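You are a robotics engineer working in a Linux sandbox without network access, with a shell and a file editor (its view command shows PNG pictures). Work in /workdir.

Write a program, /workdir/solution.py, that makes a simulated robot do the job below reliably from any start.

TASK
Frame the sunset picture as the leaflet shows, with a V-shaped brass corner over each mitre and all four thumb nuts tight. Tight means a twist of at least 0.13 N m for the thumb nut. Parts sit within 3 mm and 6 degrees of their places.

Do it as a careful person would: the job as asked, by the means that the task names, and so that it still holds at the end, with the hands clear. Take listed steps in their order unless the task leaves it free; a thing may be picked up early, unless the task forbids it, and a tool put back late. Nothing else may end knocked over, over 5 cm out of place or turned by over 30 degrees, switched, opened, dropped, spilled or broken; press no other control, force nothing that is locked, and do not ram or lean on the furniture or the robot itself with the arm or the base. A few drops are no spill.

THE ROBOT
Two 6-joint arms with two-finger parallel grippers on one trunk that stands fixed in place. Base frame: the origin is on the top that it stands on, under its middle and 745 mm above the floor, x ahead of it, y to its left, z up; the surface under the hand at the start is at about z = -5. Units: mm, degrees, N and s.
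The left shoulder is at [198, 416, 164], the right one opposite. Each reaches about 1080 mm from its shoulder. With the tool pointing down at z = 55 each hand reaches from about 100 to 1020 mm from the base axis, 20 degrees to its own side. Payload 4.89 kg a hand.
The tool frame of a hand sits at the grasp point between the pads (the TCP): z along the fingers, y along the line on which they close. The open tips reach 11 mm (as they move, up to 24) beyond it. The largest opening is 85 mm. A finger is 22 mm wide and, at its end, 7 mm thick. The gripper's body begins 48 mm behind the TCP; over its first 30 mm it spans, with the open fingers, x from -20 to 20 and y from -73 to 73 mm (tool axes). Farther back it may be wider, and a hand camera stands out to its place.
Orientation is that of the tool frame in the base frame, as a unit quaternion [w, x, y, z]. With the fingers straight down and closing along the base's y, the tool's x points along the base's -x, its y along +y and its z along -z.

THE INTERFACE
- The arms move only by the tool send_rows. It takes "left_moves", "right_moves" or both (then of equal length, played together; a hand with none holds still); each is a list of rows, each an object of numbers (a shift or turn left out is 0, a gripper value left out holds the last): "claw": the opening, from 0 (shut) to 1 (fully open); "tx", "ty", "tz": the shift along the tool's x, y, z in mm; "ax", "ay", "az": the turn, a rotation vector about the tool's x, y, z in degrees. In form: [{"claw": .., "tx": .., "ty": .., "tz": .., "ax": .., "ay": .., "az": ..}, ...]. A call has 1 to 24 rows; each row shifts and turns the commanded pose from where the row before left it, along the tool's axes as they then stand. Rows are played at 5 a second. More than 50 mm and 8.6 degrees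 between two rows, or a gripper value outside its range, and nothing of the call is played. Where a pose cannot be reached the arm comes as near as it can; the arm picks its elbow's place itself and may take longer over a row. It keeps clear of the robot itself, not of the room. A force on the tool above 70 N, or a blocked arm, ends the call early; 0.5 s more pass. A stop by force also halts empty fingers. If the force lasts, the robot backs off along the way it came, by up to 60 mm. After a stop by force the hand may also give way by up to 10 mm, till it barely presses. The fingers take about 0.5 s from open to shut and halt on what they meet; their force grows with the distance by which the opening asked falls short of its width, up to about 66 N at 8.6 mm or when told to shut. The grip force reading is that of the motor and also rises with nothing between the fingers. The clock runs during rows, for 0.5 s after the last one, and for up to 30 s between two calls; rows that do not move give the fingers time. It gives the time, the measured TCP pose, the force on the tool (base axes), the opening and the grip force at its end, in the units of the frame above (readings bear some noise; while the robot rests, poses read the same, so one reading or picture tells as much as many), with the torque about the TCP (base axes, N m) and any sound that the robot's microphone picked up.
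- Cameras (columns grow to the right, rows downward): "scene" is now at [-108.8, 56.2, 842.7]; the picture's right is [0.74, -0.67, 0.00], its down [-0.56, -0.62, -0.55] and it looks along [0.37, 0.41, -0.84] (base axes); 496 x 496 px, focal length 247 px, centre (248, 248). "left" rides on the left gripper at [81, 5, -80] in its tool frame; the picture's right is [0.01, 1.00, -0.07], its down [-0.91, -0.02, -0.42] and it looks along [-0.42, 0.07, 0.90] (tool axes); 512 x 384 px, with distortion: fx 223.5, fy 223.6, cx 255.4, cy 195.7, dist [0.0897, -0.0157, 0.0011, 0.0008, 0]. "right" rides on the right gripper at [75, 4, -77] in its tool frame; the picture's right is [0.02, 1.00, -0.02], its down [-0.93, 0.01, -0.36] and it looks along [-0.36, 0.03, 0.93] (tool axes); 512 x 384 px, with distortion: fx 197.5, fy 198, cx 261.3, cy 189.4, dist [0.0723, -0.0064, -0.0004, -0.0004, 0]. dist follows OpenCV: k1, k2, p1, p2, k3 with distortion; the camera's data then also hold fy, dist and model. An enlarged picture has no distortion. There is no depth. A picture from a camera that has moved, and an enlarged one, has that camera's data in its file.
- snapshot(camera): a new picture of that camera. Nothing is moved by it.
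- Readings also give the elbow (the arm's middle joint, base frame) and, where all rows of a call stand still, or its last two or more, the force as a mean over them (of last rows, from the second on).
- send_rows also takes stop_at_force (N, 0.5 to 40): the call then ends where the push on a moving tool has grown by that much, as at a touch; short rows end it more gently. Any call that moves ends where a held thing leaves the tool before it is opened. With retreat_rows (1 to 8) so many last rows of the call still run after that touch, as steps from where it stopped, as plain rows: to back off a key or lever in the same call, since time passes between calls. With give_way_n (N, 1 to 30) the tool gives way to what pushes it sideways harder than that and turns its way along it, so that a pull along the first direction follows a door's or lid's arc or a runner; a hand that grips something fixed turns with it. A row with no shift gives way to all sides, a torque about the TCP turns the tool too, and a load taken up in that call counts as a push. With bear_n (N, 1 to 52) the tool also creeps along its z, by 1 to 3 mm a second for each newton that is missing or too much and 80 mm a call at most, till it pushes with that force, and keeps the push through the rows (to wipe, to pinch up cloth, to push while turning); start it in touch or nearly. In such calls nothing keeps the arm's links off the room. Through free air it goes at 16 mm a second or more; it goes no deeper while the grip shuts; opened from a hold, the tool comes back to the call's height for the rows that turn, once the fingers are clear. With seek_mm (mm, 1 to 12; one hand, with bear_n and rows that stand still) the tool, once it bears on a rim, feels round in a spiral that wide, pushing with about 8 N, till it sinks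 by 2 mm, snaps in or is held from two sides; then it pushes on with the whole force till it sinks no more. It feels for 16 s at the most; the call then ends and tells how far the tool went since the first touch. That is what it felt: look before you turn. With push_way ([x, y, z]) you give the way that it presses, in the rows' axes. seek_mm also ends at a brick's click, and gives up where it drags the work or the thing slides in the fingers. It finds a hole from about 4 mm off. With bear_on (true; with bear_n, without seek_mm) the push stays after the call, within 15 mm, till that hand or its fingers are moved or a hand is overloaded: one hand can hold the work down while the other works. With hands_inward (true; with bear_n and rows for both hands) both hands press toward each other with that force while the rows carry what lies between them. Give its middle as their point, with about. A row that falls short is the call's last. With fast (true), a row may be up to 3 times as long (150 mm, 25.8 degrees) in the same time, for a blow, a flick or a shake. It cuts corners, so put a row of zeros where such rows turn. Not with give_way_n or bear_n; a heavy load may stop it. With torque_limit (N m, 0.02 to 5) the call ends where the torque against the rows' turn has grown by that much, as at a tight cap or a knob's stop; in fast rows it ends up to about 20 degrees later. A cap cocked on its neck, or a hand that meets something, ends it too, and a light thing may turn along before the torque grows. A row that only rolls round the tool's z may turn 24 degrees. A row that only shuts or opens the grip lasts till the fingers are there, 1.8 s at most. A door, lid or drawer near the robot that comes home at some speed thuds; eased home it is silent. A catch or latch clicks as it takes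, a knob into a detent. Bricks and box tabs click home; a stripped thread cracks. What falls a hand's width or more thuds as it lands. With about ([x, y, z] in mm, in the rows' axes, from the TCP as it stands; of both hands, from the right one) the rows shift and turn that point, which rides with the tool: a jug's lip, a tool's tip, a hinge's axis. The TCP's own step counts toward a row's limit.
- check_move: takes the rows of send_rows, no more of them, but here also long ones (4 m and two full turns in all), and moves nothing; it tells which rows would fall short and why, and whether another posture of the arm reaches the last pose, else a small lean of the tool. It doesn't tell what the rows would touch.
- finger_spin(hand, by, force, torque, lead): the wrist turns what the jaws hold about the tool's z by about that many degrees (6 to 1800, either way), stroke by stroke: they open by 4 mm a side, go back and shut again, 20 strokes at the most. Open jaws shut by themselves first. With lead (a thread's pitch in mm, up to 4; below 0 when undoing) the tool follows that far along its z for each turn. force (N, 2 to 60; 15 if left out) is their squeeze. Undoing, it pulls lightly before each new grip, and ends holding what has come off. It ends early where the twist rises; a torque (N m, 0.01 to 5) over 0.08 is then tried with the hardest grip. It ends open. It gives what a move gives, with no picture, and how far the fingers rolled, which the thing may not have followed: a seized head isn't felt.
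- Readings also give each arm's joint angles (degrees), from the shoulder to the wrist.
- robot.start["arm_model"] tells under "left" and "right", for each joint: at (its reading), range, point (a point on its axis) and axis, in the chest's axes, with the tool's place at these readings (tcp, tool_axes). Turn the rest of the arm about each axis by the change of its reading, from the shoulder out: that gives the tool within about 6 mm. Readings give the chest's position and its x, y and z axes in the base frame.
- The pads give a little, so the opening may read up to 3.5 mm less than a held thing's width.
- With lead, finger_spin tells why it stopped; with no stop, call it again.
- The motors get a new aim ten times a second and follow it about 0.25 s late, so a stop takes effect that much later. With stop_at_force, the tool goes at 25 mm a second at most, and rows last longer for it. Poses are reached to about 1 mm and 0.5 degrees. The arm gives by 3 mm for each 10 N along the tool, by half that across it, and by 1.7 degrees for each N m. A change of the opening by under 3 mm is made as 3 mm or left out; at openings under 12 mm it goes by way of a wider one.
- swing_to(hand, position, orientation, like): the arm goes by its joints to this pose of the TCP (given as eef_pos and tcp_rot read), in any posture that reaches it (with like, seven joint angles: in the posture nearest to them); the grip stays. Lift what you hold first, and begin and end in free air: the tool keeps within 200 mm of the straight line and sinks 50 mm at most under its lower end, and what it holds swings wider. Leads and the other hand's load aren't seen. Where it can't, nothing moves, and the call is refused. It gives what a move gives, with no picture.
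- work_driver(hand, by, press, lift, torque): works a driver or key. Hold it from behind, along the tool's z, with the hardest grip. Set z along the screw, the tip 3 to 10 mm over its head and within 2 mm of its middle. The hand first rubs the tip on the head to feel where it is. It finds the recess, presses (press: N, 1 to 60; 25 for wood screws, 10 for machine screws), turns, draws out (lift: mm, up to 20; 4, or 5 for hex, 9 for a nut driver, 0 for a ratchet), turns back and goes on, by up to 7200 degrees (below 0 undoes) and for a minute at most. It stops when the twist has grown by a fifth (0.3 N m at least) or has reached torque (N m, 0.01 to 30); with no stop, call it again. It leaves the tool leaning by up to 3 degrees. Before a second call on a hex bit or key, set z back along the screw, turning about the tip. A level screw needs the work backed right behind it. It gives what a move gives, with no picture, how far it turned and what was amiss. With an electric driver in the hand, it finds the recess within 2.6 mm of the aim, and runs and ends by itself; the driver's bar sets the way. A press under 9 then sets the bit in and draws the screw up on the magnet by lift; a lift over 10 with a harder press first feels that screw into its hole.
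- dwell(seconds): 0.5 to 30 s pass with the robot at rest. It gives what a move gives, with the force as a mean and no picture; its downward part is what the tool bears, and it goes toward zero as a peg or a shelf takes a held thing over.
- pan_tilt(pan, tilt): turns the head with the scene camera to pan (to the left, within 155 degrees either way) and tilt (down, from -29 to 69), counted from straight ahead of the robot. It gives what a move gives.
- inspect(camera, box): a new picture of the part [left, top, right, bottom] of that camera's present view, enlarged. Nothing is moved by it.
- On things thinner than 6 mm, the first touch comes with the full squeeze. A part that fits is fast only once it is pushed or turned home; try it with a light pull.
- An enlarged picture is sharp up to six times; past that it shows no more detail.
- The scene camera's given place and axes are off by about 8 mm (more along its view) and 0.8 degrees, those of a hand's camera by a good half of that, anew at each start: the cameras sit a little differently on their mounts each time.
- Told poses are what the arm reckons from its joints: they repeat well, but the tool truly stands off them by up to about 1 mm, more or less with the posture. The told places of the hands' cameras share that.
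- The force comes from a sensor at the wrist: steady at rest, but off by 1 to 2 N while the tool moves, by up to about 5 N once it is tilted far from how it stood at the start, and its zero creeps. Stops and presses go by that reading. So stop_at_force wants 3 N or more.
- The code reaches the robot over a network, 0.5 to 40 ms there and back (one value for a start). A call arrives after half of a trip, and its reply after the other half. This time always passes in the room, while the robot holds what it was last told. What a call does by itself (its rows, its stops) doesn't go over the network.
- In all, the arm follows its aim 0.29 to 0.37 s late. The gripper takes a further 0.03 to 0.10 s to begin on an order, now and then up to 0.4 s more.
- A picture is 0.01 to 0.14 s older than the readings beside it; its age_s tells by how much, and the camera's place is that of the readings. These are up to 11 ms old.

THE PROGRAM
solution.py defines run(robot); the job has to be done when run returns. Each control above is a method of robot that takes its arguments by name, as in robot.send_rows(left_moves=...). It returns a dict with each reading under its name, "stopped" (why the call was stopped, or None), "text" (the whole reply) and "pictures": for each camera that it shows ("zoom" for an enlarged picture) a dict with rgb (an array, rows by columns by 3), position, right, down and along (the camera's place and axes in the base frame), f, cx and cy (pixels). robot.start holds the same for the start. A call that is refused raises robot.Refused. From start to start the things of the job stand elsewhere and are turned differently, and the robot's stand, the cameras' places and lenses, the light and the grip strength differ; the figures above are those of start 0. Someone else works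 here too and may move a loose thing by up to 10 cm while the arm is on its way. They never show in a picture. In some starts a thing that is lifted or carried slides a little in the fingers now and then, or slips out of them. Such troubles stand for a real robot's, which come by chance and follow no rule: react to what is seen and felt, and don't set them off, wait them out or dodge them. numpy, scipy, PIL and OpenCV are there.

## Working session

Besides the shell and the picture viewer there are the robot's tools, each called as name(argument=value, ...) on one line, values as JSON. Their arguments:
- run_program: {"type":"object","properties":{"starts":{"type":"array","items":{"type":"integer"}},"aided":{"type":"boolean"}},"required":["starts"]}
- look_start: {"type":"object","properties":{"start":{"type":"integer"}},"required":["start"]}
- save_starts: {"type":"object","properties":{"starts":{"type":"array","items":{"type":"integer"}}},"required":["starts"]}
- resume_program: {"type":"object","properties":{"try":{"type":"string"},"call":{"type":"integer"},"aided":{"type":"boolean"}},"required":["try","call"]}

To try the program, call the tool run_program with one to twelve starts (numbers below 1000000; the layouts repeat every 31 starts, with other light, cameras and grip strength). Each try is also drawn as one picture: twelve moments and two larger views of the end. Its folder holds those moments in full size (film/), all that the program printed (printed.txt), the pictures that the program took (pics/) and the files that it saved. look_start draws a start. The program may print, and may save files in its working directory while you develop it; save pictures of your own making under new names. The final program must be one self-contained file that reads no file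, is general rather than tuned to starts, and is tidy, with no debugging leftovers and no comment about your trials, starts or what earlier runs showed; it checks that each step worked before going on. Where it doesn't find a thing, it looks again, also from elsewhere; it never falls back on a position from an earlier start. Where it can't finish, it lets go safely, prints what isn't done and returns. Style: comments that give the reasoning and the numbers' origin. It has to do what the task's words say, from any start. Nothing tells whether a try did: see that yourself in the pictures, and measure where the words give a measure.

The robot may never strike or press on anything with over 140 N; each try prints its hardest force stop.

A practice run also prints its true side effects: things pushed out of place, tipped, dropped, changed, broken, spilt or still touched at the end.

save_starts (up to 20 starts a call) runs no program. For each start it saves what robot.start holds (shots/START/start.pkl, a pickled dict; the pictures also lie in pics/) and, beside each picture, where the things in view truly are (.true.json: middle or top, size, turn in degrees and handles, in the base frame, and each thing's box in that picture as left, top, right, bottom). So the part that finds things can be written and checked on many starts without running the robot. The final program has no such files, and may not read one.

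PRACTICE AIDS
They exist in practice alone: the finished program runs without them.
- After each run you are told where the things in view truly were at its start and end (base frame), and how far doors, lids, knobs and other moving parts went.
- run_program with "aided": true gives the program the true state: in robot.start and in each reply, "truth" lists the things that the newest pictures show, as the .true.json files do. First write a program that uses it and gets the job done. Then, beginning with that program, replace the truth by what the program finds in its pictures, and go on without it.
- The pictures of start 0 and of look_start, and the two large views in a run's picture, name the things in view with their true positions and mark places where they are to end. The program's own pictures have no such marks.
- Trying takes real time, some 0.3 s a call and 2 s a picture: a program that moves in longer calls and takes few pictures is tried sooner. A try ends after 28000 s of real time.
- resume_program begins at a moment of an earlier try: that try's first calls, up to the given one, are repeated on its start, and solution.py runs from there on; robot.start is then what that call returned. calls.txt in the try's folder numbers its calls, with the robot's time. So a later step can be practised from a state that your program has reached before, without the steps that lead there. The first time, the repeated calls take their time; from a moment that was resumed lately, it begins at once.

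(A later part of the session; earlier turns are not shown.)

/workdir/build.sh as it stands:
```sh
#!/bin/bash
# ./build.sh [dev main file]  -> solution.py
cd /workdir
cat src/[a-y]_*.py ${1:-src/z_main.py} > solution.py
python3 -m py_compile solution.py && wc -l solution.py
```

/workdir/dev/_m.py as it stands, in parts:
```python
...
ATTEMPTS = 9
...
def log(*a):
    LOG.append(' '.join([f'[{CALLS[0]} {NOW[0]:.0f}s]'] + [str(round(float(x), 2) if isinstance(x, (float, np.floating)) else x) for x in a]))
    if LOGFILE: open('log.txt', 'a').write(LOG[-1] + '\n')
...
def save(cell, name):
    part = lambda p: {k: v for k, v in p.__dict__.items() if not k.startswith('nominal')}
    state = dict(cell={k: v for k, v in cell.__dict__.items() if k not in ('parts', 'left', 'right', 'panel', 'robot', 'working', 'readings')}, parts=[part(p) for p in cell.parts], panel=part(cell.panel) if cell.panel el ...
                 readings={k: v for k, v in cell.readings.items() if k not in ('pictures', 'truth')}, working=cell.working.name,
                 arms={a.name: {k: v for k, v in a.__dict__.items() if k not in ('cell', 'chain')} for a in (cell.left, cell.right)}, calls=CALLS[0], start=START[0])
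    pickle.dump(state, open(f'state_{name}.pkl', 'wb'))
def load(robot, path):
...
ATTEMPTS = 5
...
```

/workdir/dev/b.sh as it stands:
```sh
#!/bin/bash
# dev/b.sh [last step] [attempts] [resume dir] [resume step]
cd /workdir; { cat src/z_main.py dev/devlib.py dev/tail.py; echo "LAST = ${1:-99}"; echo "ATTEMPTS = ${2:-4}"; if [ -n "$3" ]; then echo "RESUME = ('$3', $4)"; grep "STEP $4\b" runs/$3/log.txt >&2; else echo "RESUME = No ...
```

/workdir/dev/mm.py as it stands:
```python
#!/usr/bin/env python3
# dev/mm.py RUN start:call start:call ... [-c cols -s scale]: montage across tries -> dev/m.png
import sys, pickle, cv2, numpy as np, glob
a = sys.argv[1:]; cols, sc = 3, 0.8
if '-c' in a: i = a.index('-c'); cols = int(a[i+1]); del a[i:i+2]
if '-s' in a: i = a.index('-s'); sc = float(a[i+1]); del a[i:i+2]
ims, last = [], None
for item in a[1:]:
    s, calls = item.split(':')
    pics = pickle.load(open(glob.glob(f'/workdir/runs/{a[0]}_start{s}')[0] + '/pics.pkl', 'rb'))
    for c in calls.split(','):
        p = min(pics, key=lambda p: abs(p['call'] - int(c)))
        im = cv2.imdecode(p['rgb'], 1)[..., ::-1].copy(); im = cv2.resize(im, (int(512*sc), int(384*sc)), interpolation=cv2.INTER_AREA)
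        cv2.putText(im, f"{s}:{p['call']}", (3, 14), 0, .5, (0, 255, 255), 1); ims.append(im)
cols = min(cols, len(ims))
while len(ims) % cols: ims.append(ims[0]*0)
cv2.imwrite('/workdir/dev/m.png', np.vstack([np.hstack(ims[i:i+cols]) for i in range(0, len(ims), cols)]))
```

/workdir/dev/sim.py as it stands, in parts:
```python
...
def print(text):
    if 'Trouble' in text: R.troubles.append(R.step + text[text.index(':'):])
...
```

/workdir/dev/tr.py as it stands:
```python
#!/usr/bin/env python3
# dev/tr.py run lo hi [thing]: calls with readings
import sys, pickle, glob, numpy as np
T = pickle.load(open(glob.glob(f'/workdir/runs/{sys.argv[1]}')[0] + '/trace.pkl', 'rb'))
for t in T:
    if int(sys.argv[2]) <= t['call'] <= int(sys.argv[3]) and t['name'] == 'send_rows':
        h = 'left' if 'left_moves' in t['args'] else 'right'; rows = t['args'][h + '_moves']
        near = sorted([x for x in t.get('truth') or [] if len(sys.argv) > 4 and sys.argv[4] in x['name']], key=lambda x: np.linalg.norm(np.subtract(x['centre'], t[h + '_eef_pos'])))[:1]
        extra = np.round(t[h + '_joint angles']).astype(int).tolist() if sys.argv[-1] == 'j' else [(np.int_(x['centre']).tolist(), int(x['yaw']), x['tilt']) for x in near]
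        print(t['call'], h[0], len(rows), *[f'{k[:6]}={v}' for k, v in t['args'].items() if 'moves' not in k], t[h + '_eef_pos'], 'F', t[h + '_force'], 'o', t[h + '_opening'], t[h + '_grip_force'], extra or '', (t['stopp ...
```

```bash
cd /workdir; sed -n 215,375p src/i_flat.py; ls runs/068_start468/pics | grep png | sed 's/.png//; s/_left/l/; s/_right/r/; s/_zoom/z/; s/_scene/s/' | awk '$0+0>420' | tr '\n' ' '
```

```text
        cell.set_panel(shift(*(pose - tip)[:2, 3]) @ cell.panel.pose)


def measure_hold(arm, part, pictures):
    """Finds how a part lies in the fingers. The pads fix it across them, but thin card may droop; and if the edges
    don't fit, it has slid down or swung between them."""
    fingers, droop = shift(z=tip_reach(arm.opening) - 3), 1.0 if part.kind in BAR else 0.1
    outline = {'nut': part.outline, 'corner': Outline(*part.outline.columns()[:3])}.get(part.kind, part.outline.solid())
    turns = (1e-3,) * 3 if part.kind == 'nut' else (droop, 0.15, 0.15)
    pose, share = fit_pose(pictures, outline, inverse(arm.hold), (0.5, 0.3, 0.2, *turns), (2.5, 1.5, 1), fingers)
    if share < 0.9 and part.kind != 'nut':
        guesses = [fingers @ turn('y', swing) @ inverse(arm.hold @ fingers) for swing in range(-10, 11, 5)]
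        fits = [fit_pose(pictures[-1:], outline, guess, (1, 0.3, 2, droop, 3, 0.2), (5, 3, 2, 1.5, 1), fingers)
                for guess in guesses]
        pose, share = max([(pose, share)] + [(slid, fit - 0.07) for slid, fit in fits], key=lambda pair: pair[1])
    log('in hand', six_of(inverse(fingers) @ pose @ arm.hold @ fingers), share)
    if share < 0.55:
        raise Trouble(f'the {part.kind} has shifted in the fingers')
    arm.hold = inverse(pose)


def aim_flat(cell, arm, part, seat):
    """Carries a part over its seat, measuring the panel and the part in the fingers on the way."""
    hover, small, held = shift(z=HOVER * cell.scale - seat[2, 3]) @ seat @ arm.hold, part.kind in ('corner', 'nut'), []
    camera = (hover @ arm.mount)[:3, 3]
    sight = (camera - hover[:3, 2] * (camera[2] - STUD[2] * cell.scale) / hover[2, 2])[:2]

    def has_room(stop):
        spoke = nearest_spoke(cell, apply(stop, arm.load))
        return np.linalg.norm(spoke) > BULGE and cell.ease(arm, [stop], arm.load) > 8

    def look_at(place):
        stops = [cell.panel.pose @ shift(*share * (place - sight)) @ hover for share in (1, 0.7, 0.4, 0)]
        cell.travel(arm, next(filter(has_room, stops), stops[-1]))
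        part.pose = arm.pose @ inverse(arm.hold)
        picture = cell.look(arm)
        held.append(from_tool(arm, cell.enlarge(arm, picture, part.bodies(), 8) if small else picture))
        picture.hidden += part.bodies()
        return picture

    # The hand first stops where its camera looks at the middle of the panel, and so sees edges all round. Spacer and
    # mount would hide the panel's near end from there, so that is looked at through their window.
    first = np.clip(sight, (-65, -40), (65, 40)) + 75 * hover[:2, 0] * (part.kind in BAR)
    for least in (0.72, 0.55):
        pictures = [look_at(first), look_at(seat[:2, 3] if small else sight)]
        if measure_panel(cell, pictures, cell.panel.pose, (3, 2, 1.5), least):
            break
        find_panel_again(cell, arm)
    else:
        raise Trouble('the back panel cannot be measured')
    if small:
        centre_on_stud(cell, arm, pictures[1], seat)
    cell.travel(arm, cell.panel.pose @ hover)
    measure_hold(arm, part, held[-2:])


def press_in(cell, arm, part, seat):
    """Lowers a part onto its pins or its stud. Returns how much too high it then seems."""
    s, place = cell.scale, cell.panel.pose @ seat
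    goal = shift(z=ENGAGED * s * (part.kind == 'nut')) @ place @ arm.hold
    if part.kind in RAIL_HALF:
        # A rail goes down 7 mm outside its place and then in between its neighbours, before the pins reach its holes.
        out = 7 * place[:3, 1]
        arm.line(shift(*out + [0, 0, (STUD[2] + 3) * s]) @ goal)
        if not arm.lower(shift(*out + [0, 0, 16.5 * s]) @ goal):
            arm.play([shift(*share * out + [0, 0, 16.5 * s]) @ goal for share in (0.7, 0.4, 0.2, 0, 0)])
    else:
        arm.settle(shift(z=(STUD[2] + 3) * s - seat[2, 3]) @ place @ arm.hold)
    arm.lower(shift(z=-2) @ goal, step=2.5)
    log('short', arm.pose[2, 3] - goal[2, 3], arm.force)
    force, home = 4 if part.kind in (*BAR, 'nut') else 9, goal[2, 3] + UNDER * (part.kind in BAR)
    if arm.pose[2, 3] > home + 0.8:  # heights are known to about 1 mm
        ease_home(arm, home + 1.8, force)
    # On top of its stud a nut is 3 mm too high; on their pins a corner is 5 mm and the others 13 or more. Less than
    # that comes of a slide in the fingers.
    if arm.pose[2, 3] > home + {'nut': 1.8, 'corner': 3.8}.get(part.kind, 6):
        raise Trouble(f'the {part.kind} does not go down')
    return arm.pose[2, 3] - home


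def set_in(cell, arm, part, seat):
    """Leaves a part on its seat. True if it was felt to go all the way down."""
    down = False
    with contextlib.suppress(Slipped):  # from here, it may well have dropped into place
        down = press_in(cell, arm, part, seat) < 1.8
        arm.grip(grip_width(part) + 24)  # a part may cling to a pad: at this width the pins strip it off
    arm.held = None
    note_seated(cell, part, seat)
    arm.rise(35)
    return down


def is_on_seat(cell, arm, part):
    """Sees from above whether a rail or a corner is on its seat. A glare may hide it, so it gets a second look."""
    play = 1, 1, 1e-3, 1e-3, 1e-3, 1
    for point in (cell.panel.pose[:3, 3], part.centre):
        pictures = cell.view(arm, point, 230)
        if not measure_panel(cell, pictures, cell.panel.pose, (6, 3, 1.5)):
            pictures = find_panel_again(cell, arm)
        _, share = fit_pose(pictures, part.outline.solid(), part.pose, play, (3, 2), tolerance=1.2)
        log('seat', part.kind, six_of(inverse(part.pose) @ _)[[0, 1, 5]], share)
        if share > 0.45:
            return True
    return False


def choose_flat(cell, kind):
    """A loose part of this kind, measured and lying as it should, and the plan for it."""
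    if cell.attempt > 1:
        cell.astray.add(kind)
    if cell.attempt:  # the last attempt may have pushed the frame, whose own parts must not be taken for loose ones
        with contextlib.suppress(Trouble):  # a fallen card may hide it
            find_panel_again(cell, cell.working)
    if not cell.loose(kind):
        take_stock(cell, survey(cell))
    if not cell.loose(kind):
        raise Trouble(f'no {kind} is in sight')
    part = cell.loose(kind)[0]
    for looks in range(8):
        plan, stray = plan_flat(cell, part), kind in cell.astray - BAR.keys()
        cell.change_to(plan[0] if plan else cell.handiest(part.centre))
        share = look_closely(cell, cell.working, part)
        if share < 0.5 and not stray:
            raise cell.forget(part, 'is not where it seemed to be')
        doubted = stray and (share < CLEARLY or cell.attempt % 4 == 3 and not looks)  # or it keeps failing as it lies
        if not doubted or set_right(cell, part):
            plan = plan_flat(cell, part)
            if plan:
                return part, plan
            cell.astray.add(kind)  # it may tip over as it is fetched
            fetch(cell, part)
    raise cell.forget(part, 'cannot be brought to lie as it should')


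def put_flat(cell, kind):
    part, (arm, grip, seat) = choose_flat(cell, kind)
    cell.change_to(arm)
    take_flat(cell, arm, part, grip)
    aim_flat(cell, arm, part, seat)
    down = set_in(cell, arm, part, seat)
    if kind in (*RAIL_HALF, 'corner') and not is_on_seat(cell, arm, part):
        raise cell.unseat(part, 'is not on its seat')
    if not down and kind not in BAR:
        # Where to feel its top. Over an empty seat the fingers get at least 4 mm lower.
        top = {'corner': (-PIN_GAP / 2, 0, BRASS), 'nut': (0, 0, ENGAGED + NUT_HEIGHT)}.get(kind, (0, 8, RAIL_HEIGHT))
        if feels_wrong(cell, part.pose @ shift(*np.array(top) * part.scale)):
            raise cell.unseat(part, 'is not down on its seat')
    cell.astray.discard(kind)
    cell.spot = None


def put_card(cell, kind):
    """Spacer or mount. The side that was held went down by feel; the far one could still hang on a pin."""
    if not cell.seated(kind):
        put_flat(cell, kind)
    part = cell.seated(kind)[0]
    a, b = (np.array(SHEET) - BAR[kind] / 2) * cell.scale
    hand = apply(inverse(part.pose), cell.working.pose[:3, 3])[:2]
    if not lies_flat(cell, part, sorted([(0, b), (0, -b), (a, 0), (-a, 0)], key=lambda place: hand @ place)[:2]):
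        raise cell.unseat(part, 'does not lie flat on the panel')

428l 431l 435l 438l 445l 448l 458l 461l 465l 468l 474l 477l 487l 490l 493l 494z 498l 499z 502l 503z 510l 511z 514l 515z 516z 524l 527l 528z 532l 536l 537z 540l 541z 544l 545z 551l 552z 555l 556z 557z 565l 568l 569z 572l 573z 576l 577z 584l 585z 588l 589z 590z 599l 606r 609r 616l 620l 623l 626s 631l 635l 641r 644r 651l 654l 657l 660s 663l 664z 668l 674r 677r 683l 686l 690l 693s 696l 699l 700z 704l 710r 713r 720l 724l 727l 730s 733l 736l 737z 741l 748r 751r 757l 761l 764l 767s 771l 774l 777l 780l 784l 790r 793r 800l 803l 806l 809s 812l 815l 818l 821l 824l 827l 831l 838r 841r 848l 852l 855l 858s 861l 864l 865z 869l 875r 878r 884l 887l 890l 893s 896l 899l 900z 904l 910r 913r 919l 922l 925l 928s 932r 935r 938r 941r 944r 947r 948z 
```

```bash
cd /workdir && cat > dev/mp.py <<'E'
import glob,sys
from PIL import Image, ImageDraw
ns=sys.argv[2:]; c=min(4,len(ns)); w,h=(340,255) if len(ns)>3 else (450,338); M=Image.new('RGB',(c*w,((len(ns)-1)//c+1)*h))
for k,n in enumerate(ns):
    f=glob.glob(f'runs/{sys.argv[1]}/pics/{int(n):03d}_*.png')[0]
    im=Image.open(f).resize((w,h),Image.LANCZOS); ImageDraw.Draw(im).text((3,3),f.split('/')[-1][:-4],fill='red')
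    M.paste(im,(k%c*w,k//c*h))
M.save('dev/m.png')
E
python3 dev/mp.py 068_start468 527 528 599 606 609 663 699 736 777 864 899 947
```

```text
(no output)
```

View /workdir/dev/m.png

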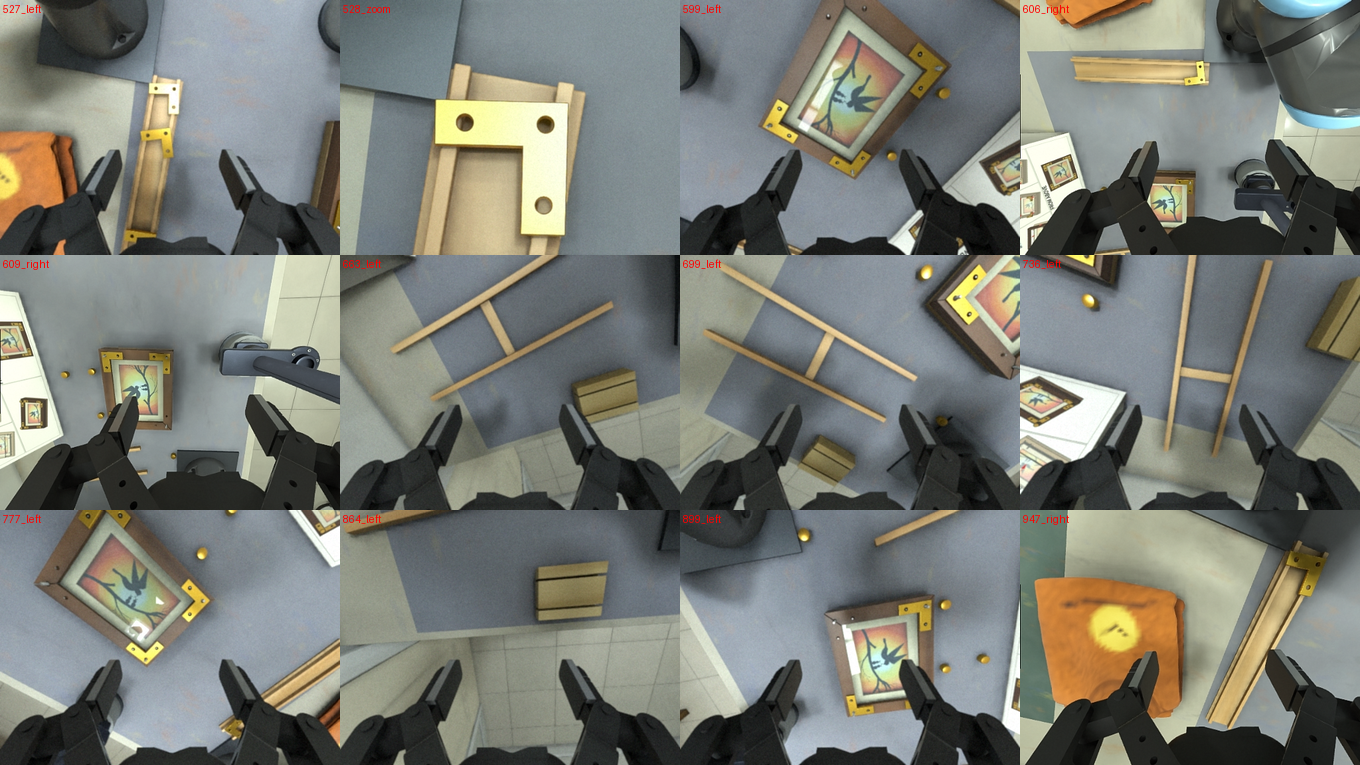

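```bash
cd /workdir && cp -r src old/src_v3 && dev/b.sh 99 4 && python3 -c "import ast;ast.parse(open('solution.py').read());print('ok')"
```

```text
3008 solution.py
ok
```

run_program(starts=[468,465,471,458,462], aided=true)

```text
start 468: the program ran to its end; ended at 1507 s after 968 calls; force stops 0; side effects: none; picture: runs/069_start468/film.png
truly, at the start (base frame, mm): frame back panel middle [268.0, 107.0, 18.0], turned -90.0 degrees; sunset picture middle [293.0, 548.0, 73.0], turned 2.0 degrees; black spacer middle [307.0, 415.0, 6.0], turned -79.0 degrees; cream window mount middle [497.0, 419.0, 7.0], turned -95.0 degrees; long frame rail middle [350.0, -46.0, 5.0], turned 3.0 degrees; short frame rail middle [334.0, -182.0, 5.0], turned -6.0 degrees; long frame rail middle [360.0, -96.0, 5.0], turned 1.0 degrees; short frame rail middle [113.0, -76.0, 5.0], turned -85.0 degrees; brass corner middle [190.0, -298.0, 9.0], turned -82.0 degrees; brass corner middle [269.0, -297.0, 9.0], turned -74.0 degrees; brass corner middle [352.0, -296.0, 9.0], turned -77.0 degrees; brass corner middle [445.0, -297.0, 9.0], turned -90.0 degrees; thumb nut middle [471.0, 67.0, 1.0], turned 93.0 degrees; thumb nut middle [392.0, 195.0, 1.0], turned -40.0 degrees; thumb nut middle [397.0, 57.0, 1.0], turned -128.0 degrees; framing leaflet middle [619.0, 74.0, 121.0], turned -88.0 degrees
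truly, at the end (base frame, mm): frame back panel middle [266.0, 106.0, 18.0], turned -91.0 degrees; sunset picture middle [266.0, 106.0, 9.0], turned -91.0 degrees; cream window mount middle [267.0, 106.0, 17.0], turned -91.0 degrees; clear pane middle [266.0, 106.0, 20.0], turned -91.0 degrees; long frame rail middle [188.0, 107.0, 18.0], turned -91.0 degrees; short frame rail middle [268.0, 209.0, 18.0], turned 179.0 degrees; long frame rail middle [345.0, 105.0, 18.0], turned 89.0 degrees; short frame rail middle [265.0, 4.0, 18.0], turned -1.0 degrees; brass corner middle [207.0, 25.0, 30.0], turned -1.0 degrees; brass corner middle [326.0, 188.0, 30.0], turned 179.0 degrees; brass corner middle [209.0, 190.0, 30.0], turned -91.0 degrees; brass corner middle [324.0, 23.0, 30.0], turned 89.0 degrees; thumb nut middle [192.0, 207.0, 39.0], turned -56.0 degrees; thumb nut middle [340.0, 5.0, 39.0], turned 156.0 degrees; thumb nut middle [189.0, 7.0, 39.0], turned 13.0 degrees; thumb nut middle [343.0, 205.0, 39.0], turned -57.0 degrees
truly, parts that move: light switch rocker turns from -7 (shut) to 7 (open) degrees: 7 at the start, 7 to 7 on the way, 7 at the end
[295] Trouble with a short rail: the left arm: stopped in row 8 (left hand): the held thing left the tool; the commanded pose is now the measured one.
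[324] Trouble with a short rail: the left arm: stopped in row 17 (left hand): the held thing left the tool; the commanded pose is now the measured one.
[473] Trouble with a brass corner: the left arm: stopped in row 5 (left hand): the held thing left the tool; the commanded pose is now the measured one.
end step 19 sim 1507 real 2220 cpu 134

start 465: the program ran to its end; ended at 1339 s after 862 calls; force stops 0; side effects: none; picture: runs/069_start465/film.png
truly, at the start (base frame, mm): frame back panel middle [211.0, 660.0, 21.0], turned 88.0 degrees; sunset picture middle [259.0, 1066.0, 80.0], turned -178.0 degrees; black spacer middle [193.0, 929.0, 4.0], turned -80.0 degrees; cream window mount middle [367.0, 912.0, 9.0], turned -83.0 degrees; clear pane middle [257.0, 1113.0, 80.0], turned -178.0 degrees; long frame rail middle [309.0, 315.0, 7.0], turned -177.0 degrees; short frame rail middle [282.0, 366.0, 7.0], turned 6.0 degrees; long frame rail middle [316.0, 440.0, 7.0], turned 14.0 degrees; short frame rail middle [269.0, 488.0, 7.0], turned -174.0 degrees; brass corner middle [245.0, 212.0, 10.0], turned -75.0 degrees; brass corner middle [318.0, 231.0, 10.0], turned -74.0 degrees; brass corner middle [393.0, 258.0, 10.0], turned 91.0 degrees; brass corner middle [471.0, 276.0, 10.0], turned 104.0 degrees; thumb nut middle [356.0, 710.0, 2.0], turned -148.0 degrees; thumb nut middle [340.0, 595.0, 2.0], turned -86.0 degrees; thumb nut middle [377.0, 777.0, 2.0], turned -45.0 degrees
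truly, at the end (base frame, mm): frame back panel middle [217.0, 719.0, 21.0], turned 60.0 degrees; sunset picture middle [217.0, 720.0, 11.0], turned -120.0 degrees; cream window mount middle [217.0, 720.0, 19.0], turned 60.0 degrees; clear pane middle [217.0, 720.0, 23.0], turned 60.0 degrees; long frame rail middle [144.0, 762.0, 21.0], turned -120.0 degrees; short frame rail middle [162.0, 622.0, 21.0], turned -30.0 degrees; long frame rail middle [291.0, 676.0, 21.0], turned 60.0 degrees; short frame rail middle [273.0, 816.0, 21.0], turned 150.0 degrees; brass corner middle [207.0, 829.0, 34.0], turned -120.0 degrees; brass corner middle [228.0, 610.0, 34.0], turned 60.0 degrees; brass corner middle [317.0, 766.0, 34.0], turned 150.0 degrees; brass corner middle [117.0, 673.0, 35.0], turned -30.0 degrees; thumb nut middle [234.0, 584.0, 44.0], turned -35.0 degrees; thumb nut middle [200.0, 854.0, 44.0], turned -13.0 degrees; thumb nut middle [343.0, 772.0, 44.0], turned 47.0 degrees; thumb nut middle [391.0, 771.0, 5.0], turned -96.0 degrees
truly, parts that move: light switch rocker turns from -7 (shut) to 7 (open) degrees: 7 at the start, 7 to 7 on the way, 7 at the end
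[376] Trouble with a brass corner: the left arm: stopped in row 5 (left hand): the held thing left the tool; the commanded pose is now the measured one.
[763] Trouble with a thumb nut: the fingers met something beside the nut.
[785] Trouble with a thumb nut: the fingers met something beside the nut.
[810] Trouble with a thumb nut: the fingers met something beside the nut.
[857] Trouble with a thumb nut: there is no clear place for the nut.
[858] NOT DONE from step 19
end step 19 sim 1339 real 1994 cpu 260

start 471: the program ran to its end; ended at 1873 s after 1159 calls; force stops 0; side effects: none; picture: runs/069_start471/film.png
truly, at the start (base frame, mm): frame back panel middle [264.0, 324.0, 20.0], turned -82.0 degrees; sunset picture middle [283.0, 695.0, 73.0], turned 3.0 degrees; black spacer middle [227.0, 564.0, 11.0], turned -88.0 degrees; cream window mount middle [399.0, 559.0, 10.0], turned -76.0 degrees; clear pane middle [281.0, 737.0, 73.0], turned 3.0 degrees; long frame rail middle [258.0, 133.0, 7.0], turned -2.0 degrees; short frame rail middle [320.0, -71.0, 7.0], turned -172.0 degrees; long frame rail middle [288.0, 25.0, 7.0], turned 11.0 degrees; short frame rail middle [119.0, -31.0, 7.0], turned 117.0 degrees; brass corner middle [231.0, -138.0, 11.0], turned -89.0 degrees; brass corner middle [318.0, -137.0, 11.0], turned -83.0 degrees; brass corner middle [401.0, -134.0, 11.0], turned -84.0 degrees; brass corner middle [484.0, -135.0, 11.0], turned 80.0 degrees; thumb nut middle [453.0, 389.0, 4.0], turned -114.0 degrees; thumb nut middle [455.0, 201.0, 4.0], turned -111.0 degrees; thumb nut middle [483.0, 35.0, 4.0], turned -179.0 degrees
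truly, at the end (base frame, mm): frame back panel middle [360.0, 276.0, 20.0], turned -106.0 degrees; sunset picture middle [360.0, 276.0, 11.0], turned -105.0 degrees; cream window mount middle [360.0, 276.0, 19.0], turned -106.0 degrees; clear pane middle [360.0, 276.0, 21.0], turned 74.0 degrees; long frame rail middle [433.0, 256.0, 20.0], turned 74.0 degrees; short frame rail middle [333.0, 182.0, 20.0], turned -16.0 degrees; long frame rail middle [287.0, 297.0, 20.0], turned -106.0 degrees; short frame rail middle [387.0, 372.0, 20.0], turned 164.0 degrees; brass corner middle [393.0, 184.0, 32.0], turned 75.0 degrees; brass corner middle [436.0, 338.0, 32.0], turned 164.0 degrees; brass corner middle [284.0, 215.0, 32.0], turned -16.0 degrees; brass corner middle [328.0, 368.0, 32.0], turned -105.0 degrees; thumb nut middle [264.0, 204.0, 40.0], turned -111.0 degrees; thumb nut middle [456.0, 349.0, 40.0], turned -65.0 degrees; thumb nut middle [317.0, 388.0, 40.0], turned -109.0 degrees
[262] Trouble with a long rail: the long rail does not go down.
[278] Trouble with a long rail: the long rail has moved.
[391] Trouble with a long rail: the right arm: stopped in row 1 (right hand): the held thing left the tool; the commanded pose is now the measured one.
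[675] Trouble with a brass corner: the corner is not where it seemed to be.
end step 19 sim 1873 real 2667 cpu 337

start 458: the program ran to its end; ended at 794 s after 410 calls; force stops 0; side effects: none; picture: runs/069_start458/film.png
truly, at the start (base frame, mm): frame back panel middle [304.0, 164.0, 26.0], turned -85.0 degrees; sunset picture middle [285.0, 586.0, 87.0], turned 4.0 degrees; black spacer middle [234.0, 440.0, 9.0], turned -89.0 degrees; cream window mount middle [422.0, 441.0, 13.0], turned -88.0 degrees; clear pane middle [288.0, 635.0, 87.0], turned 4.0 degrees; long frame rail middle [337.0, 1.0, 12.0], turned 2.0 degrees; short frame rail middle [290.0, -116.0, 12.0], turned -3.0 degrees; long frame rail middle [352.0, -43.0, 12.0], turned 3.0 degrees; short frame rail middle [511.0, -136.0, 12.0], turned -180.0 degrees; brass corner middle [387.0, -226.0, 15.0], turned -106.0 degrees; brass corner middle [464.0, -226.0, 15.0], turned 73.0 degrees; brass corner middle [543.0, -237.0, 15.0], turned -89.0 degrees; brass corner middle [612.0, -240.0, 15.0], turned 57.0 degrees; thumb nut middle [447.0, 290.0, 7.0], turned -67.0 degrees; thumb nut middle [479.0, 89.0, 7.0], turned -120.0 degrees; thumb nut middle [503.0, 34.0, 7.0], turned 71.0 degrees
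truly, at the end (base frame, mm): frame back panel middle [338.0, -23.0, 26.0], turned -24.0 degrees; sunset picture middle [338.0, -23.0, 16.0], turned -24.0 degrees; black spacer middle [338.0, -23.0, 20.0], turned -24.0 degrees; cream window mount middle [338.0, -22.0, 24.0], turned -24.0 degrees; clear pane middle [338.0, -22.0, 28.0], turned 156.0 degrees; long frame rail middle [476.0, -158.0, 12.0], turned 11.0 degrees; short frame rail middle [328.0, -234.0, 16.0], turned 11.0 degrees; long frame rail middle [443.0, -194.0, 12.0], turned 11.0 degrees; short frame rail middle [543.0, -204.0, 12.0], turned -169.0 degrees; brass corner middle [402.0, -276.0, 15.0], turned -109.0 degrees; brass corner middle [470.0, -253.0, 15.0], turned 74.0 degrees; brass corner middle [548.0, -251.0, 15.0], turned -82.0 degrees; brass corner middle [617.0, -245.0, 15.0], turned 64.0 degrees; thumb nut middle [479.0, 89.0, 7.0], turned -120.0 degrees; thumb nut middle [503.0, 34.0, 7.0], turned 71.0 degrees; thumb nut middle [171.0, 87.0, 7.0], turned 121.0 degrees
[100] Trouble with the picture: the left arm: stopped in row 5 (left hand): the held thing left the tool; the commanded pose is now the measured one.
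[185] Trouble with the spacer: the spacer does not lie flat on the panel.
[274] Trouble with the pane: the left arm: stopped in row 5 (left hand): the held thing left the tool; the commanded pose is now the measured one.
[311] Trouble with a long rail: the long rail is not where it seemed to be.
[318] Trouble with a long rail: the long rail is not where it seemed to be.
[359] Trouble with a long rail: the fingers met something beside the long rail.
[402] Trouble with a long rail: the fingers met something beside the long rail.
[405] NOT DONE from step 7
end step 7 sim 794 real 893 cpu 167

start 462: the program ran to its end; ended at 1814 s after 1088 calls; force stops 0; side effects: none; picture: runs/069_start462/film.png
truly, at the start (base frame, mm): frame back panel middle [272.0, 236.0, 20.0], turned -11.0 degrees; sunset picture middle [382.0, 646.0, 75.0], turned -6.0 degrees; black spacer middle [344.0, 482.0, 11.0], turned -98.0 degrees; cream window mount middle [531.0, 514.0, 10.0], turned -96.0 degrees; clear pane middle [386.0, 690.0, 75.0], turned -6.0 degrees; long frame rail middle [349.0, -42.0, 7.0], turned -5.0 degrees; short frame rail middle [300.0, 87.0, 7.0], turned -13.0 degrees; long frame rail middle [352.0, 11.0, 7.0], turned -2.0 degrees; short frame rail middle [246.0, -115.0, 7.0], turned -6.0 degrees; brass corner middle [115.0, -226.0, 10.0], turned 106.0 degrees; brass corner middle [191.0, -215.0, 10.0], turned -98.0 degrees; brass corner middle [274.0, -198.0, 10.0], turned 95.0 degrees; brass corner middle [357.0, -181.0, 10.0], turned 93.0 degrees; thumb nut middle [377.0, 362.0, 3.0], turned 133.0 degrees; thumb nut middle [492.0, -23.0, 3.0], turned 60.0 degrees; thumb nut middle [438.0, 184.0, 3.0], turned -124.0 degrees
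truly, at the end (base frame, mm): frame back panel middle [257.0, 165.0, 20.0], turned -22.0 degrees; sunset picture middle [257.0, 165.0, 11.0], turned 158.0 degrees; cream window mount middle [257.0, 165.0, 19.0], turned 158.0 degrees; clear pane middle [257.0, 166.0, 22.0], turned 158.0 degrees; long frame rail middle [287.0, 239.0, 20.0], turned 158.0 degrees; short frame rail middle [353.0, 126.0, 20.0], turned 68.0 degrees; long frame rail middle [227.0, 92.0, 20.0], turned -22.0 degrees; short frame rail middle [161.0, 204.0, 20.0], turned -112.0 degrees; brass corner middle [312.0, 79.0, 33.0], turned 68.0 degrees; brass corner middle [157.0, 142.0, 33.0], turned -21.0 degrees; brass corner middle [201.0, 251.0, 33.0], turned -112.0 degrees; brass corner middle [356.0, 188.0, 33.0], turned 158.0 degrees; thumb nut middle [321.0, 57.0, 41.0], turned -3.0 degrees; thumb nut middle [379.0, 198.0, 41.0], turned -127.0 degrees; thumb nut middle [135.0, 133.0, 41.0], turned 108.0 degrees; thumb nut middle [192.0, 274.0, 41.0], turned -56.0 degrees
truly, parts that move: light switch rocker turns from -7 (shut) to 7 (open) degrees: 7 at the start, 7 to 7 on the way, 7 at the end
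[613] Trouble with a thumb nut: the right arm: stopped in row 5 (right hand): the held thing left the tool; the commanded pose is now the measured one.
[641] Trouble with a thumb nut: the right arm: stopped in row 9 (right hand): the held thing left the tool; the commanded pose is now the measured one.
[701] Trouble with a thumb nut: the left arm: stopped in row 5 (left hand): the held thing left the tool; the commanded pose is now the measured one.
end step 19 sim 1814 real 2433 cpu 161
```

```bash
cd /workdir
python3 - <<'E'
import pickle,numpy as np
T=pickle.load(open('runs/069_start458/trace.pkl','rb')); last=None
for t in T:
    for x in t.get('truth') or []:
        if 'panel' in x['name']:
            c=np.round(x['centre'][:2])
            if last is None or np.abs(c-last).max()>2: print(t['call'],c,x['yaw']); last=c
E
awk -F'[][ ]' '$2>=150 && $2<=312' runs/069_start458/log.txt | grep -v -E "seen|touch" | cut -c1-130 | head -70
```

```text
1 [304. 164.] -85.0
156 [338. -22.] -24.0
[150 286s] grip spacer 12.8 12.89
[155 292s] in hand [ 0.44 -0.45  0.    0.2   0.04 -0.02] 0.6
[161 301s] panel [ 1.19  0.06 -1.46] 0.33
[164 307s] panel [-188.14  -17.03   61.13] 1.0
[170 316s] panel [-0.4  -0.28  0.12] 0.93
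[171 317s] in hand [  0.64   0.37   0.92  -0.72 -10.53   0.27] 0.73
[173 323s] short 7.12 [2.  1.  1.5]
[174 326s] wiggle 0.4 1.92 [1.2 1.5 3.8]
[175 330s] wiggle 1.2 1.82 [0.9 2.2 4.4]
[176 334s] wiggle 2.2 1.72 [ 0.4 -2.2  3. ]
[185 351s] Trouble with the spacer: the spacer does not lie flat on the panel.
[190 360s] panel [ 0.17  1.02 -0.01] 0.86
[190 360s] plan spacer left lean 0 [12.46]
[202 379s] measure spacer [ 0.01 -0.01  0.04  0.03  0.03  0.  ] 0.92
[202 379s] plan spacer left lean 0 [11.03]
[205 392s] measure spacer [ 0.38  0.02 -0.   -0.    0.   -0.02] 0.89
[208 394s] measure spacer [ 0.04 -0.3  -0.   -0.    0.   -0.04] 0.86
[211 398s] grip spacer 12.8 12.89
[214 400s] in hand [-0.06 -0.39 -0.03  0.13  0.02  0.  ] 0.97
[220 406s] panel [-0.16  0.09  0.09] 0.99
[221 407s] in hand [ 0.17  0.06 -0.05 -0.15  0.04 -0.01] 0.94
[223 412s] short 1.91 [-0.4  0.1  1.2]
[231 429s] Done: the spacer.
[231 429s] STEP 5 the window mount
[231 429s] plan mount left lean 0 [12.6]
[238 436s] measure mount [ 0.01 -0.02  0.01  0.04  0.01  0.  ] 1.0
[238 436s] plan mount left lean 0 [12.6]
[241 444s] measure mount [-0.03  0.16 -0.   -0.    0.    0.01] 1.0
[244 446s] measure mount [ 0.05  0.26 -0.   -0.   -0.    0.02] 1.0
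[246 449s] grip mount 24.3 24.7
[249 451s] in hand [ 0.23  0.02 -0.13 -0.54  0.11 -0.06] 1.0
[255 459s] panel [-0.17  0.04 -0.02] 0.98
[256 460s] in hand [ 0.16 -0.34 -0.05  0.07  0.08  0.01] 0.98
[258 465s] short 4.15 [ 0.   0.4 -0.4]
[266 481s] Done: the window mount.
[266 481s] STEP 6 the pane
[270 488s] rack [289.9 608.3   0.    4.    0. ] 0.61
[270 488s] plans [(17, 1, (0,), -1), (17, -1, (0,), -1), (17, -1, (0,), -1)] 34
[270 488s] lean 0 0
[273 497s] grip pane 3.2 3.22
[274 498s]    TEXT stopped in row 5 (left hand): the held thing left the tool; the commanded pose is now the measured one
[274 498s] Trouble with the pane: the left arm: stopped in row 5 (left hand): the held thing left the tool; the commanded pose is 
[280 506s] rack [289.9 609.3   0.    4.    0. ] 0.61
[280 506s] plans [(17, 1, (0,), -1), (17, -1, (0,), -1), (17, -1, (0,), -1)] 34
[280 506s] lean 0 0
[283 513s] grip pane 3.2 3.22
[288 525s] panel [ 0.15  0.23 -0.02] 0.97
[289 525s] band 4.55
[289 525s] peaks [70.25] [34.76] 3.46 34.76
[292 532s] foot short 1.26
[303 557s] Done: the pane.
[303 557s] STEP 7 a long rail
[311 579s] Trouble with a long rail: the long rail is not where it seemed to be.
```

```bash
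cd /workdir && awk -F'[][ ]' '$2>=128 && $2<=150' runs/069_start458/log.txt | grep -v -E "touch" | cut -c1-130 | tail -14; python3 dev/tr.py 069_start458 146 160 spacer | cut -c1-200; python3 - <<'E'
import pickle,numpy as np
T=pickle.load(open('runs/069_start458/trace.pkl','rb'))
for t in T[138:162]:
    tr=t.get('truth') or []
    if t['name']=='snapshot': print(t['call'],[(x['name'][:9],np.int_(x['centre']).tolist(),int(x['yaw']),x['tilt']) for x in tr if 'panel' in x['name'] or 'spacer' in x['name']])
E
python3 dev/mm.py 069 458:148,155,158 -c 3 -s 0.85
```

```text
[132 263s] Done: the picture.
[132 263s] STEP 3 finding the pane
[136 268s] rack [289.9 609.3   0.    4.    0. ] 0.61
[136 268s] Done: finding the pane.
[136 268s] STEP 4 the spacer
[136 268s] plan spacer left lean 0 [12.46]
[142 274s]    seen spacer [239.4 437.6  13.7  88.4   8. ] 0.13
[142 274s]    seen spacer [261.1 397.4  11.   95.8   1.5] 0.08
[142 274s]    seen spacer [407.2 402.8  12.8   1.6   2.1] 0.06
[142 274s] measure spacer [-0.13 -0.13 -0.18  0.15 -0.22  0.04] 0.77
[142 274s] plan spacer left lean 15 [2.66]
[145 281s] measure spacer [1.63 2.65 0.   0.   0.   0.51] 0.65
[148 283s] measure spacer [-1.46 -0.01  0.    0.    0.    0.07] 0.77
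[150 286s] grip spacer 12.8 12.89
146 l 1 [301.3, 481.6, 53.9] F [-0.3, 0.6, -0.2] o 23.0 0.0 [([232, 409, 9], -89, 4)] 
147 l 1 [301.2, 481.7, 54.0] F [0.1, 0.6, -0.2] o 23.0 0.0 [([232, 409, 9], -89, 4)] 
149 l 6 stop_a=4.0 [302.8, 475.2, 32.4] F [-0.1, 1.4, -0.2] o 23.0 0.0 [([232, 409, 9], -89, 4)] 
150 l 1 [302.8, 475.2, 32.4] F [0.3, 1.5, 0.1] o 12.8 79.9 [([232, 409, 9], -89, 4)] 
151 l 5 [302.9, 475.2, 39.3] F [0.5, 0.0, -0.5] o 12.8 79.3 [([232, 409, 16], -89, 4)] 
152 l 3 [315.1, 473.1, 42.4] F [0.1, 0.0, -0.2] o 12.8 80.0 [([244, 407, 19], -89, 4)] 
153 l 5 [315.0, 473.3, 83.1] F [0.4, 0.2, -0.8] o 13.1 79.4 [([246, 408, 43], -88, 13)] 
154 l 1 [315.1, 473.4, 82.7] F [0.4, 0.4, -0.7] o 13.1 79.8 [([246, 408, 42], -88, 13)] 
156 l 12 [344.4, 127.2, 93.7] F [0.4, 2.6, -0.8] o 13.1 80.0 [([275, 59, 62], -86, 9)] 
157 l 1 [344.5, 127.4, 93.7] F [0.2, 2.1, -0.4] o 13.1 79.2 [([275, 59, 62], -86, 9)] 
159 l 5 [374.7, 202.5, 93.9] F [0.2, -0.1, -1.1] o 13.1 79.8 [([306, 134, 63], -86, 8)] 
160 l 1 [374.7, 202.6, 93.8] F [0.2, -0.2, -0.9] o 13.1 79.5 [([306, 134, 63], -86, 8)] 
139 [('frame bac', [304, 164, 26], -85, 0), ('black spa', [234, 440, 9], -89, 4)]
142 [('frame bac', [304, 164, 26], -85, 0), ('black spa', [234, 440, 9], -89, 4)]
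145 [('frame bac', [304, 164, 26], -85, 0), ('black spa', [232, 409, 9], -89, 4)]
148 [('frame bac', [304, 164, 26], -85, 0), ('black spa', [232, 409, 9], -89, 4)]
155 [('frame bac', [304, 164, 26], -85, 0), ('black spa', [246, 408, 42], -88, 13)]
158 [('frame bac', [338, -22, 26], -24, 0), ('black spa', [275, 59, 62], -86, 9)]
161 [('frame bac', [338, -22, 26], -24, 0), ('black spa', [306, 134, 63], -86, 8)]
```

View /workdir/dev/m.png

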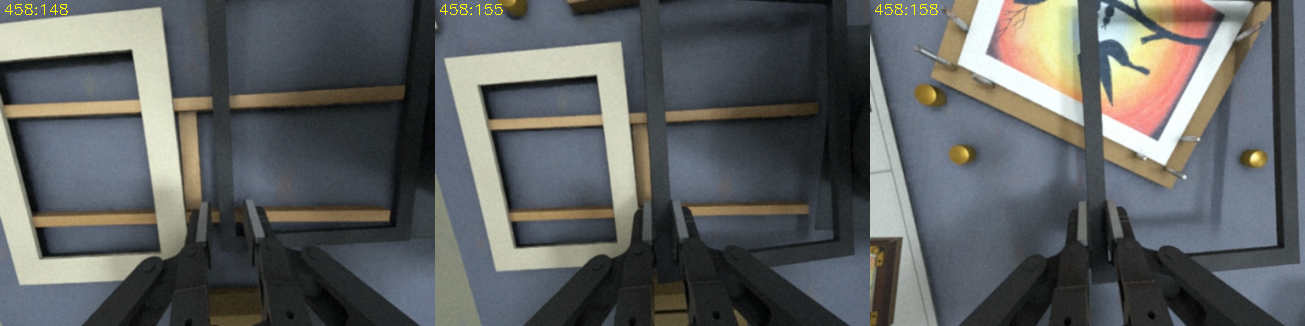

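```bash
cd /workdir && python3 - <<'E'
import glob,re,numpy as np
H={};W={}
for f in glob.glob('runs/0[4-6]*/log.txt'):
    L=open(f).read().split('\n')
    for i,l in enumerate(L):
        m=re.search(r'\] grip (spacer|mount|long rail|short rail|corner|nut)',l)
        if m and 'measure' in L[i-2] and 'measure' in L[i-1]: W.setdefault(m[1],[]).append(float(L[i-2].split()[-1]))
        if m and m[1] in('spacer','mount') and 'in hand' in L[i+1]: H.setdefault(m[1],[]).append(float(L[i+1].split()[-1]))
for n,D in (('hand',H),('watch',W)):
    for k,v in D.items(): print(n,k,len(v),sorted(v)[:16])
E
awk -F'[][ ]' '$2>=748' runs/069_start465/log.txt | grep -v -E "touch" | cut -c1-130 | head -40;  python3 dev/tr.py 069_start465 756 764 nut | cut -c1-220; python3 dev/mm.py 069 465:752,761,783 -c 3 -s 0.85
```

```text
hand spacer 151 [0.6, 0.61, 0.63, 0.63, 0.64, 0.65, 0.67, 0.67, 0.67, 0.72, 0.76, 0.83, 0.83, 0.86, 0.89, 0.89]
hand mount 161 [0.8, 0.83, 0.86, 0.86, 0.87, 0.87, 0.88, 0.88, 0.88, 0.88, 0.88, 0.89, 0.89, 0.89, 0.89, 0.89]
watch spacer 153 [0.5, 0.55, 0.59, 0.61, 0.61, 0.61, 0.62, 0.64, 0.65, 0.65, 0.66, 0.67, 0.71, 0.71, 0.72, 0.72]
watch mount 163 [0.82, 0.82, 0.83, 0.84, 0.87, 0.89, 0.91, 0.91, 0.92, 0.95, 0.95, 0.96, 0.96, 0.97, 0.97, 0.97]
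watch long rail 204 [0.52, 0.84, 0.87, 0.88, 0.88, 0.88, 0.88, 0.9, 0.9, 0.9, 0.9, 0.91, 0.91, 0.92, 0.92, 0.92]
watch short rail 194 [0.81, 0.88, 0.88, 0.89, 0.89, 0.89, 0.9, 0.92, 0.92, 0.93, 0.93, 0.93, 0.94, 0.94, 0.94, 0.95]
watch corner 365 [0.51, 0.55, 0.56, 0.65, 0.86, 0.9, 0.91, 0.92, 0.92, 0.92, 0.93, 0.93, 0.93, 0.93, 0.93, 0.93]
watch nut 344 [0.5, 0.5, 0.5, 0.5, 0.5, 0.5, 0.51, 0.51, 0.52, 0.52, 0.52, 0.52, 0.52, 0.52, 0.52, 0.52]
[749 1194s] panel [-0.6  -0.14  0.02] 0.99
[749 1194s] plan nut left lean 15 [7.43]
[753 1200s]    seen nut [375.8 776.5  -4.6   0.    0. ] 0.77
[753 1200s]    seen nut [161.9 876.9  -4.6  25.6   0. ] 0.51
[753 1200s]    seen nut [153.7 834.1  -4.6   5.6   0. ] 0.26
[753 1200s]    seen nut [163.8 852.2  -4.6   5.6   0. ] 0.12
[753 1200s]    seen nut [297.8 985.7  -4.6  -5.6   0. ] 0.08
[754 1200s] measure nut [ 1.53  0.54  0.   -0.   -0.    0.  ] 1.0
[754 1200s] plan nut left lean 15 [7.47]
[758 1206s] measure nut [-1.25  1.59 -0.    0.    0.   -0.  ] 0.76
[762 1208s] measure nut [-0.15 -0.24 -0.    0.    0.    0.  ] 0.76
[763 1209s] Trouble with a thumb nut: the fingers met something beside the nut.
[769 1217s] panel [-0.4  -0.2  -0.11] 0.97
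[772 1220s] panel [0.23 0.23 0.01] 0.96
[772 1220s] plan nut left lean 15 [4.34]
[775 1223s]    seen nut [377.3 776.2  -4.6  -0.    0. ] 0.77
[775 1223s]    seen nut [232.4 571.6  -4.6  15.1   0. ] 0.35
[775 1223s]    seen nut [211.5 579.4  -4.6   5.6   0. ] 0.1
[775 1223s]    seen nut [191.2 590.7  -4.6  15.8   0. ] 0.07
[775 1223s]    seen nut [299.2 982.1  -4.6  -5.6   0. ] 0.07
[776 1223s] measure nut [-0.12  1.5   0.   -0.   -0.    0.  ] 1.0
[776 1223s] plan nut left lean 15 [7.45]
[780 1228s] measure nut [-1.7   1.13 -0.    0.    0.   -0.  ] 0.71
[784 1230s] measure nut [ 0.16 -0.27 -0.    0.    0.    0.  ] 0.83
[785 1231s] Trouble with a thumb nut: the fingers met something beside the nut.
[791 1238s] panel [-0.06 -0.3  -0.11] 0.95
[794 1241s] panel [-0.16 -0.23  0.03] 0.95
[794 1241s] plan nut left lean 30 [2.49]
[800 1247s]    seen nut [375.9 775.3  -4.6  23.5   0. ] 0.75
[800 1247s]    seen nut [195.2 691.2  35.3  16.5   0. ] 0.16
[800 1247s]    seen nut [162.9 683.6  -4.6  15.1   0. ] 0.14
[800 1247s]    seen nut [174.5 687.1   8.   15.1   0. ] 0.12
[800 1247s]    seen nut [177.9 670.7  -4.6  34.4   0. ] 0.12
[801 1247s] bore 0.04
[801 1247s] measure nut [ 0.45  1.02 -0.    0.    0.   -0.  ] 0.9
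[801 1247s] plan nut left lean 15 [4.93]
[805 1251s] measure nut [ 0.13  0.8  -0.    0.    0.    0.  ] 0.74
[809 1254s] measure nut [-0.09  0.   -0.    0.    0.    0.  ] 0.73
[810 1255s] Trouble with a thumb nut: the fingers met something beside the nut.
[816 1263s] panel [ 0.18  0.35 -0.05] 0.98
756 l 1 [365.7, 775.9, 60.0] F [0.3, 1.1, -0.9] o 50.5 0.0 [([344, 787, 44], 50, 0)] 
759 l 1 [366.9, 783.1, 54.6] F [-5.0, 11.5, 27.4] o 32.8 9.0 [([344, 787, 44], 50, 0)] 
760 l 1 [366.9, 783.1, 54.6] F [-4.8, 11.2, 27.4] o 32.8 9.2 [([344, 787, 44], 50, 0)] 
763 l 6 stop_a=4.0 [367.1, 783.4, 55.3] F [-0.2, 0.5, 3.2] o 30.4 0.1 [([344, 787, 44], 50, 0)] row 3: the force on the tool changed by as mu
764 l 2 [367.1, 783.4, 55.3] F [-0.5, 0.1, 2.8] o 30.4 0.4 [([344, 787, 44], 50, 0)] 
```

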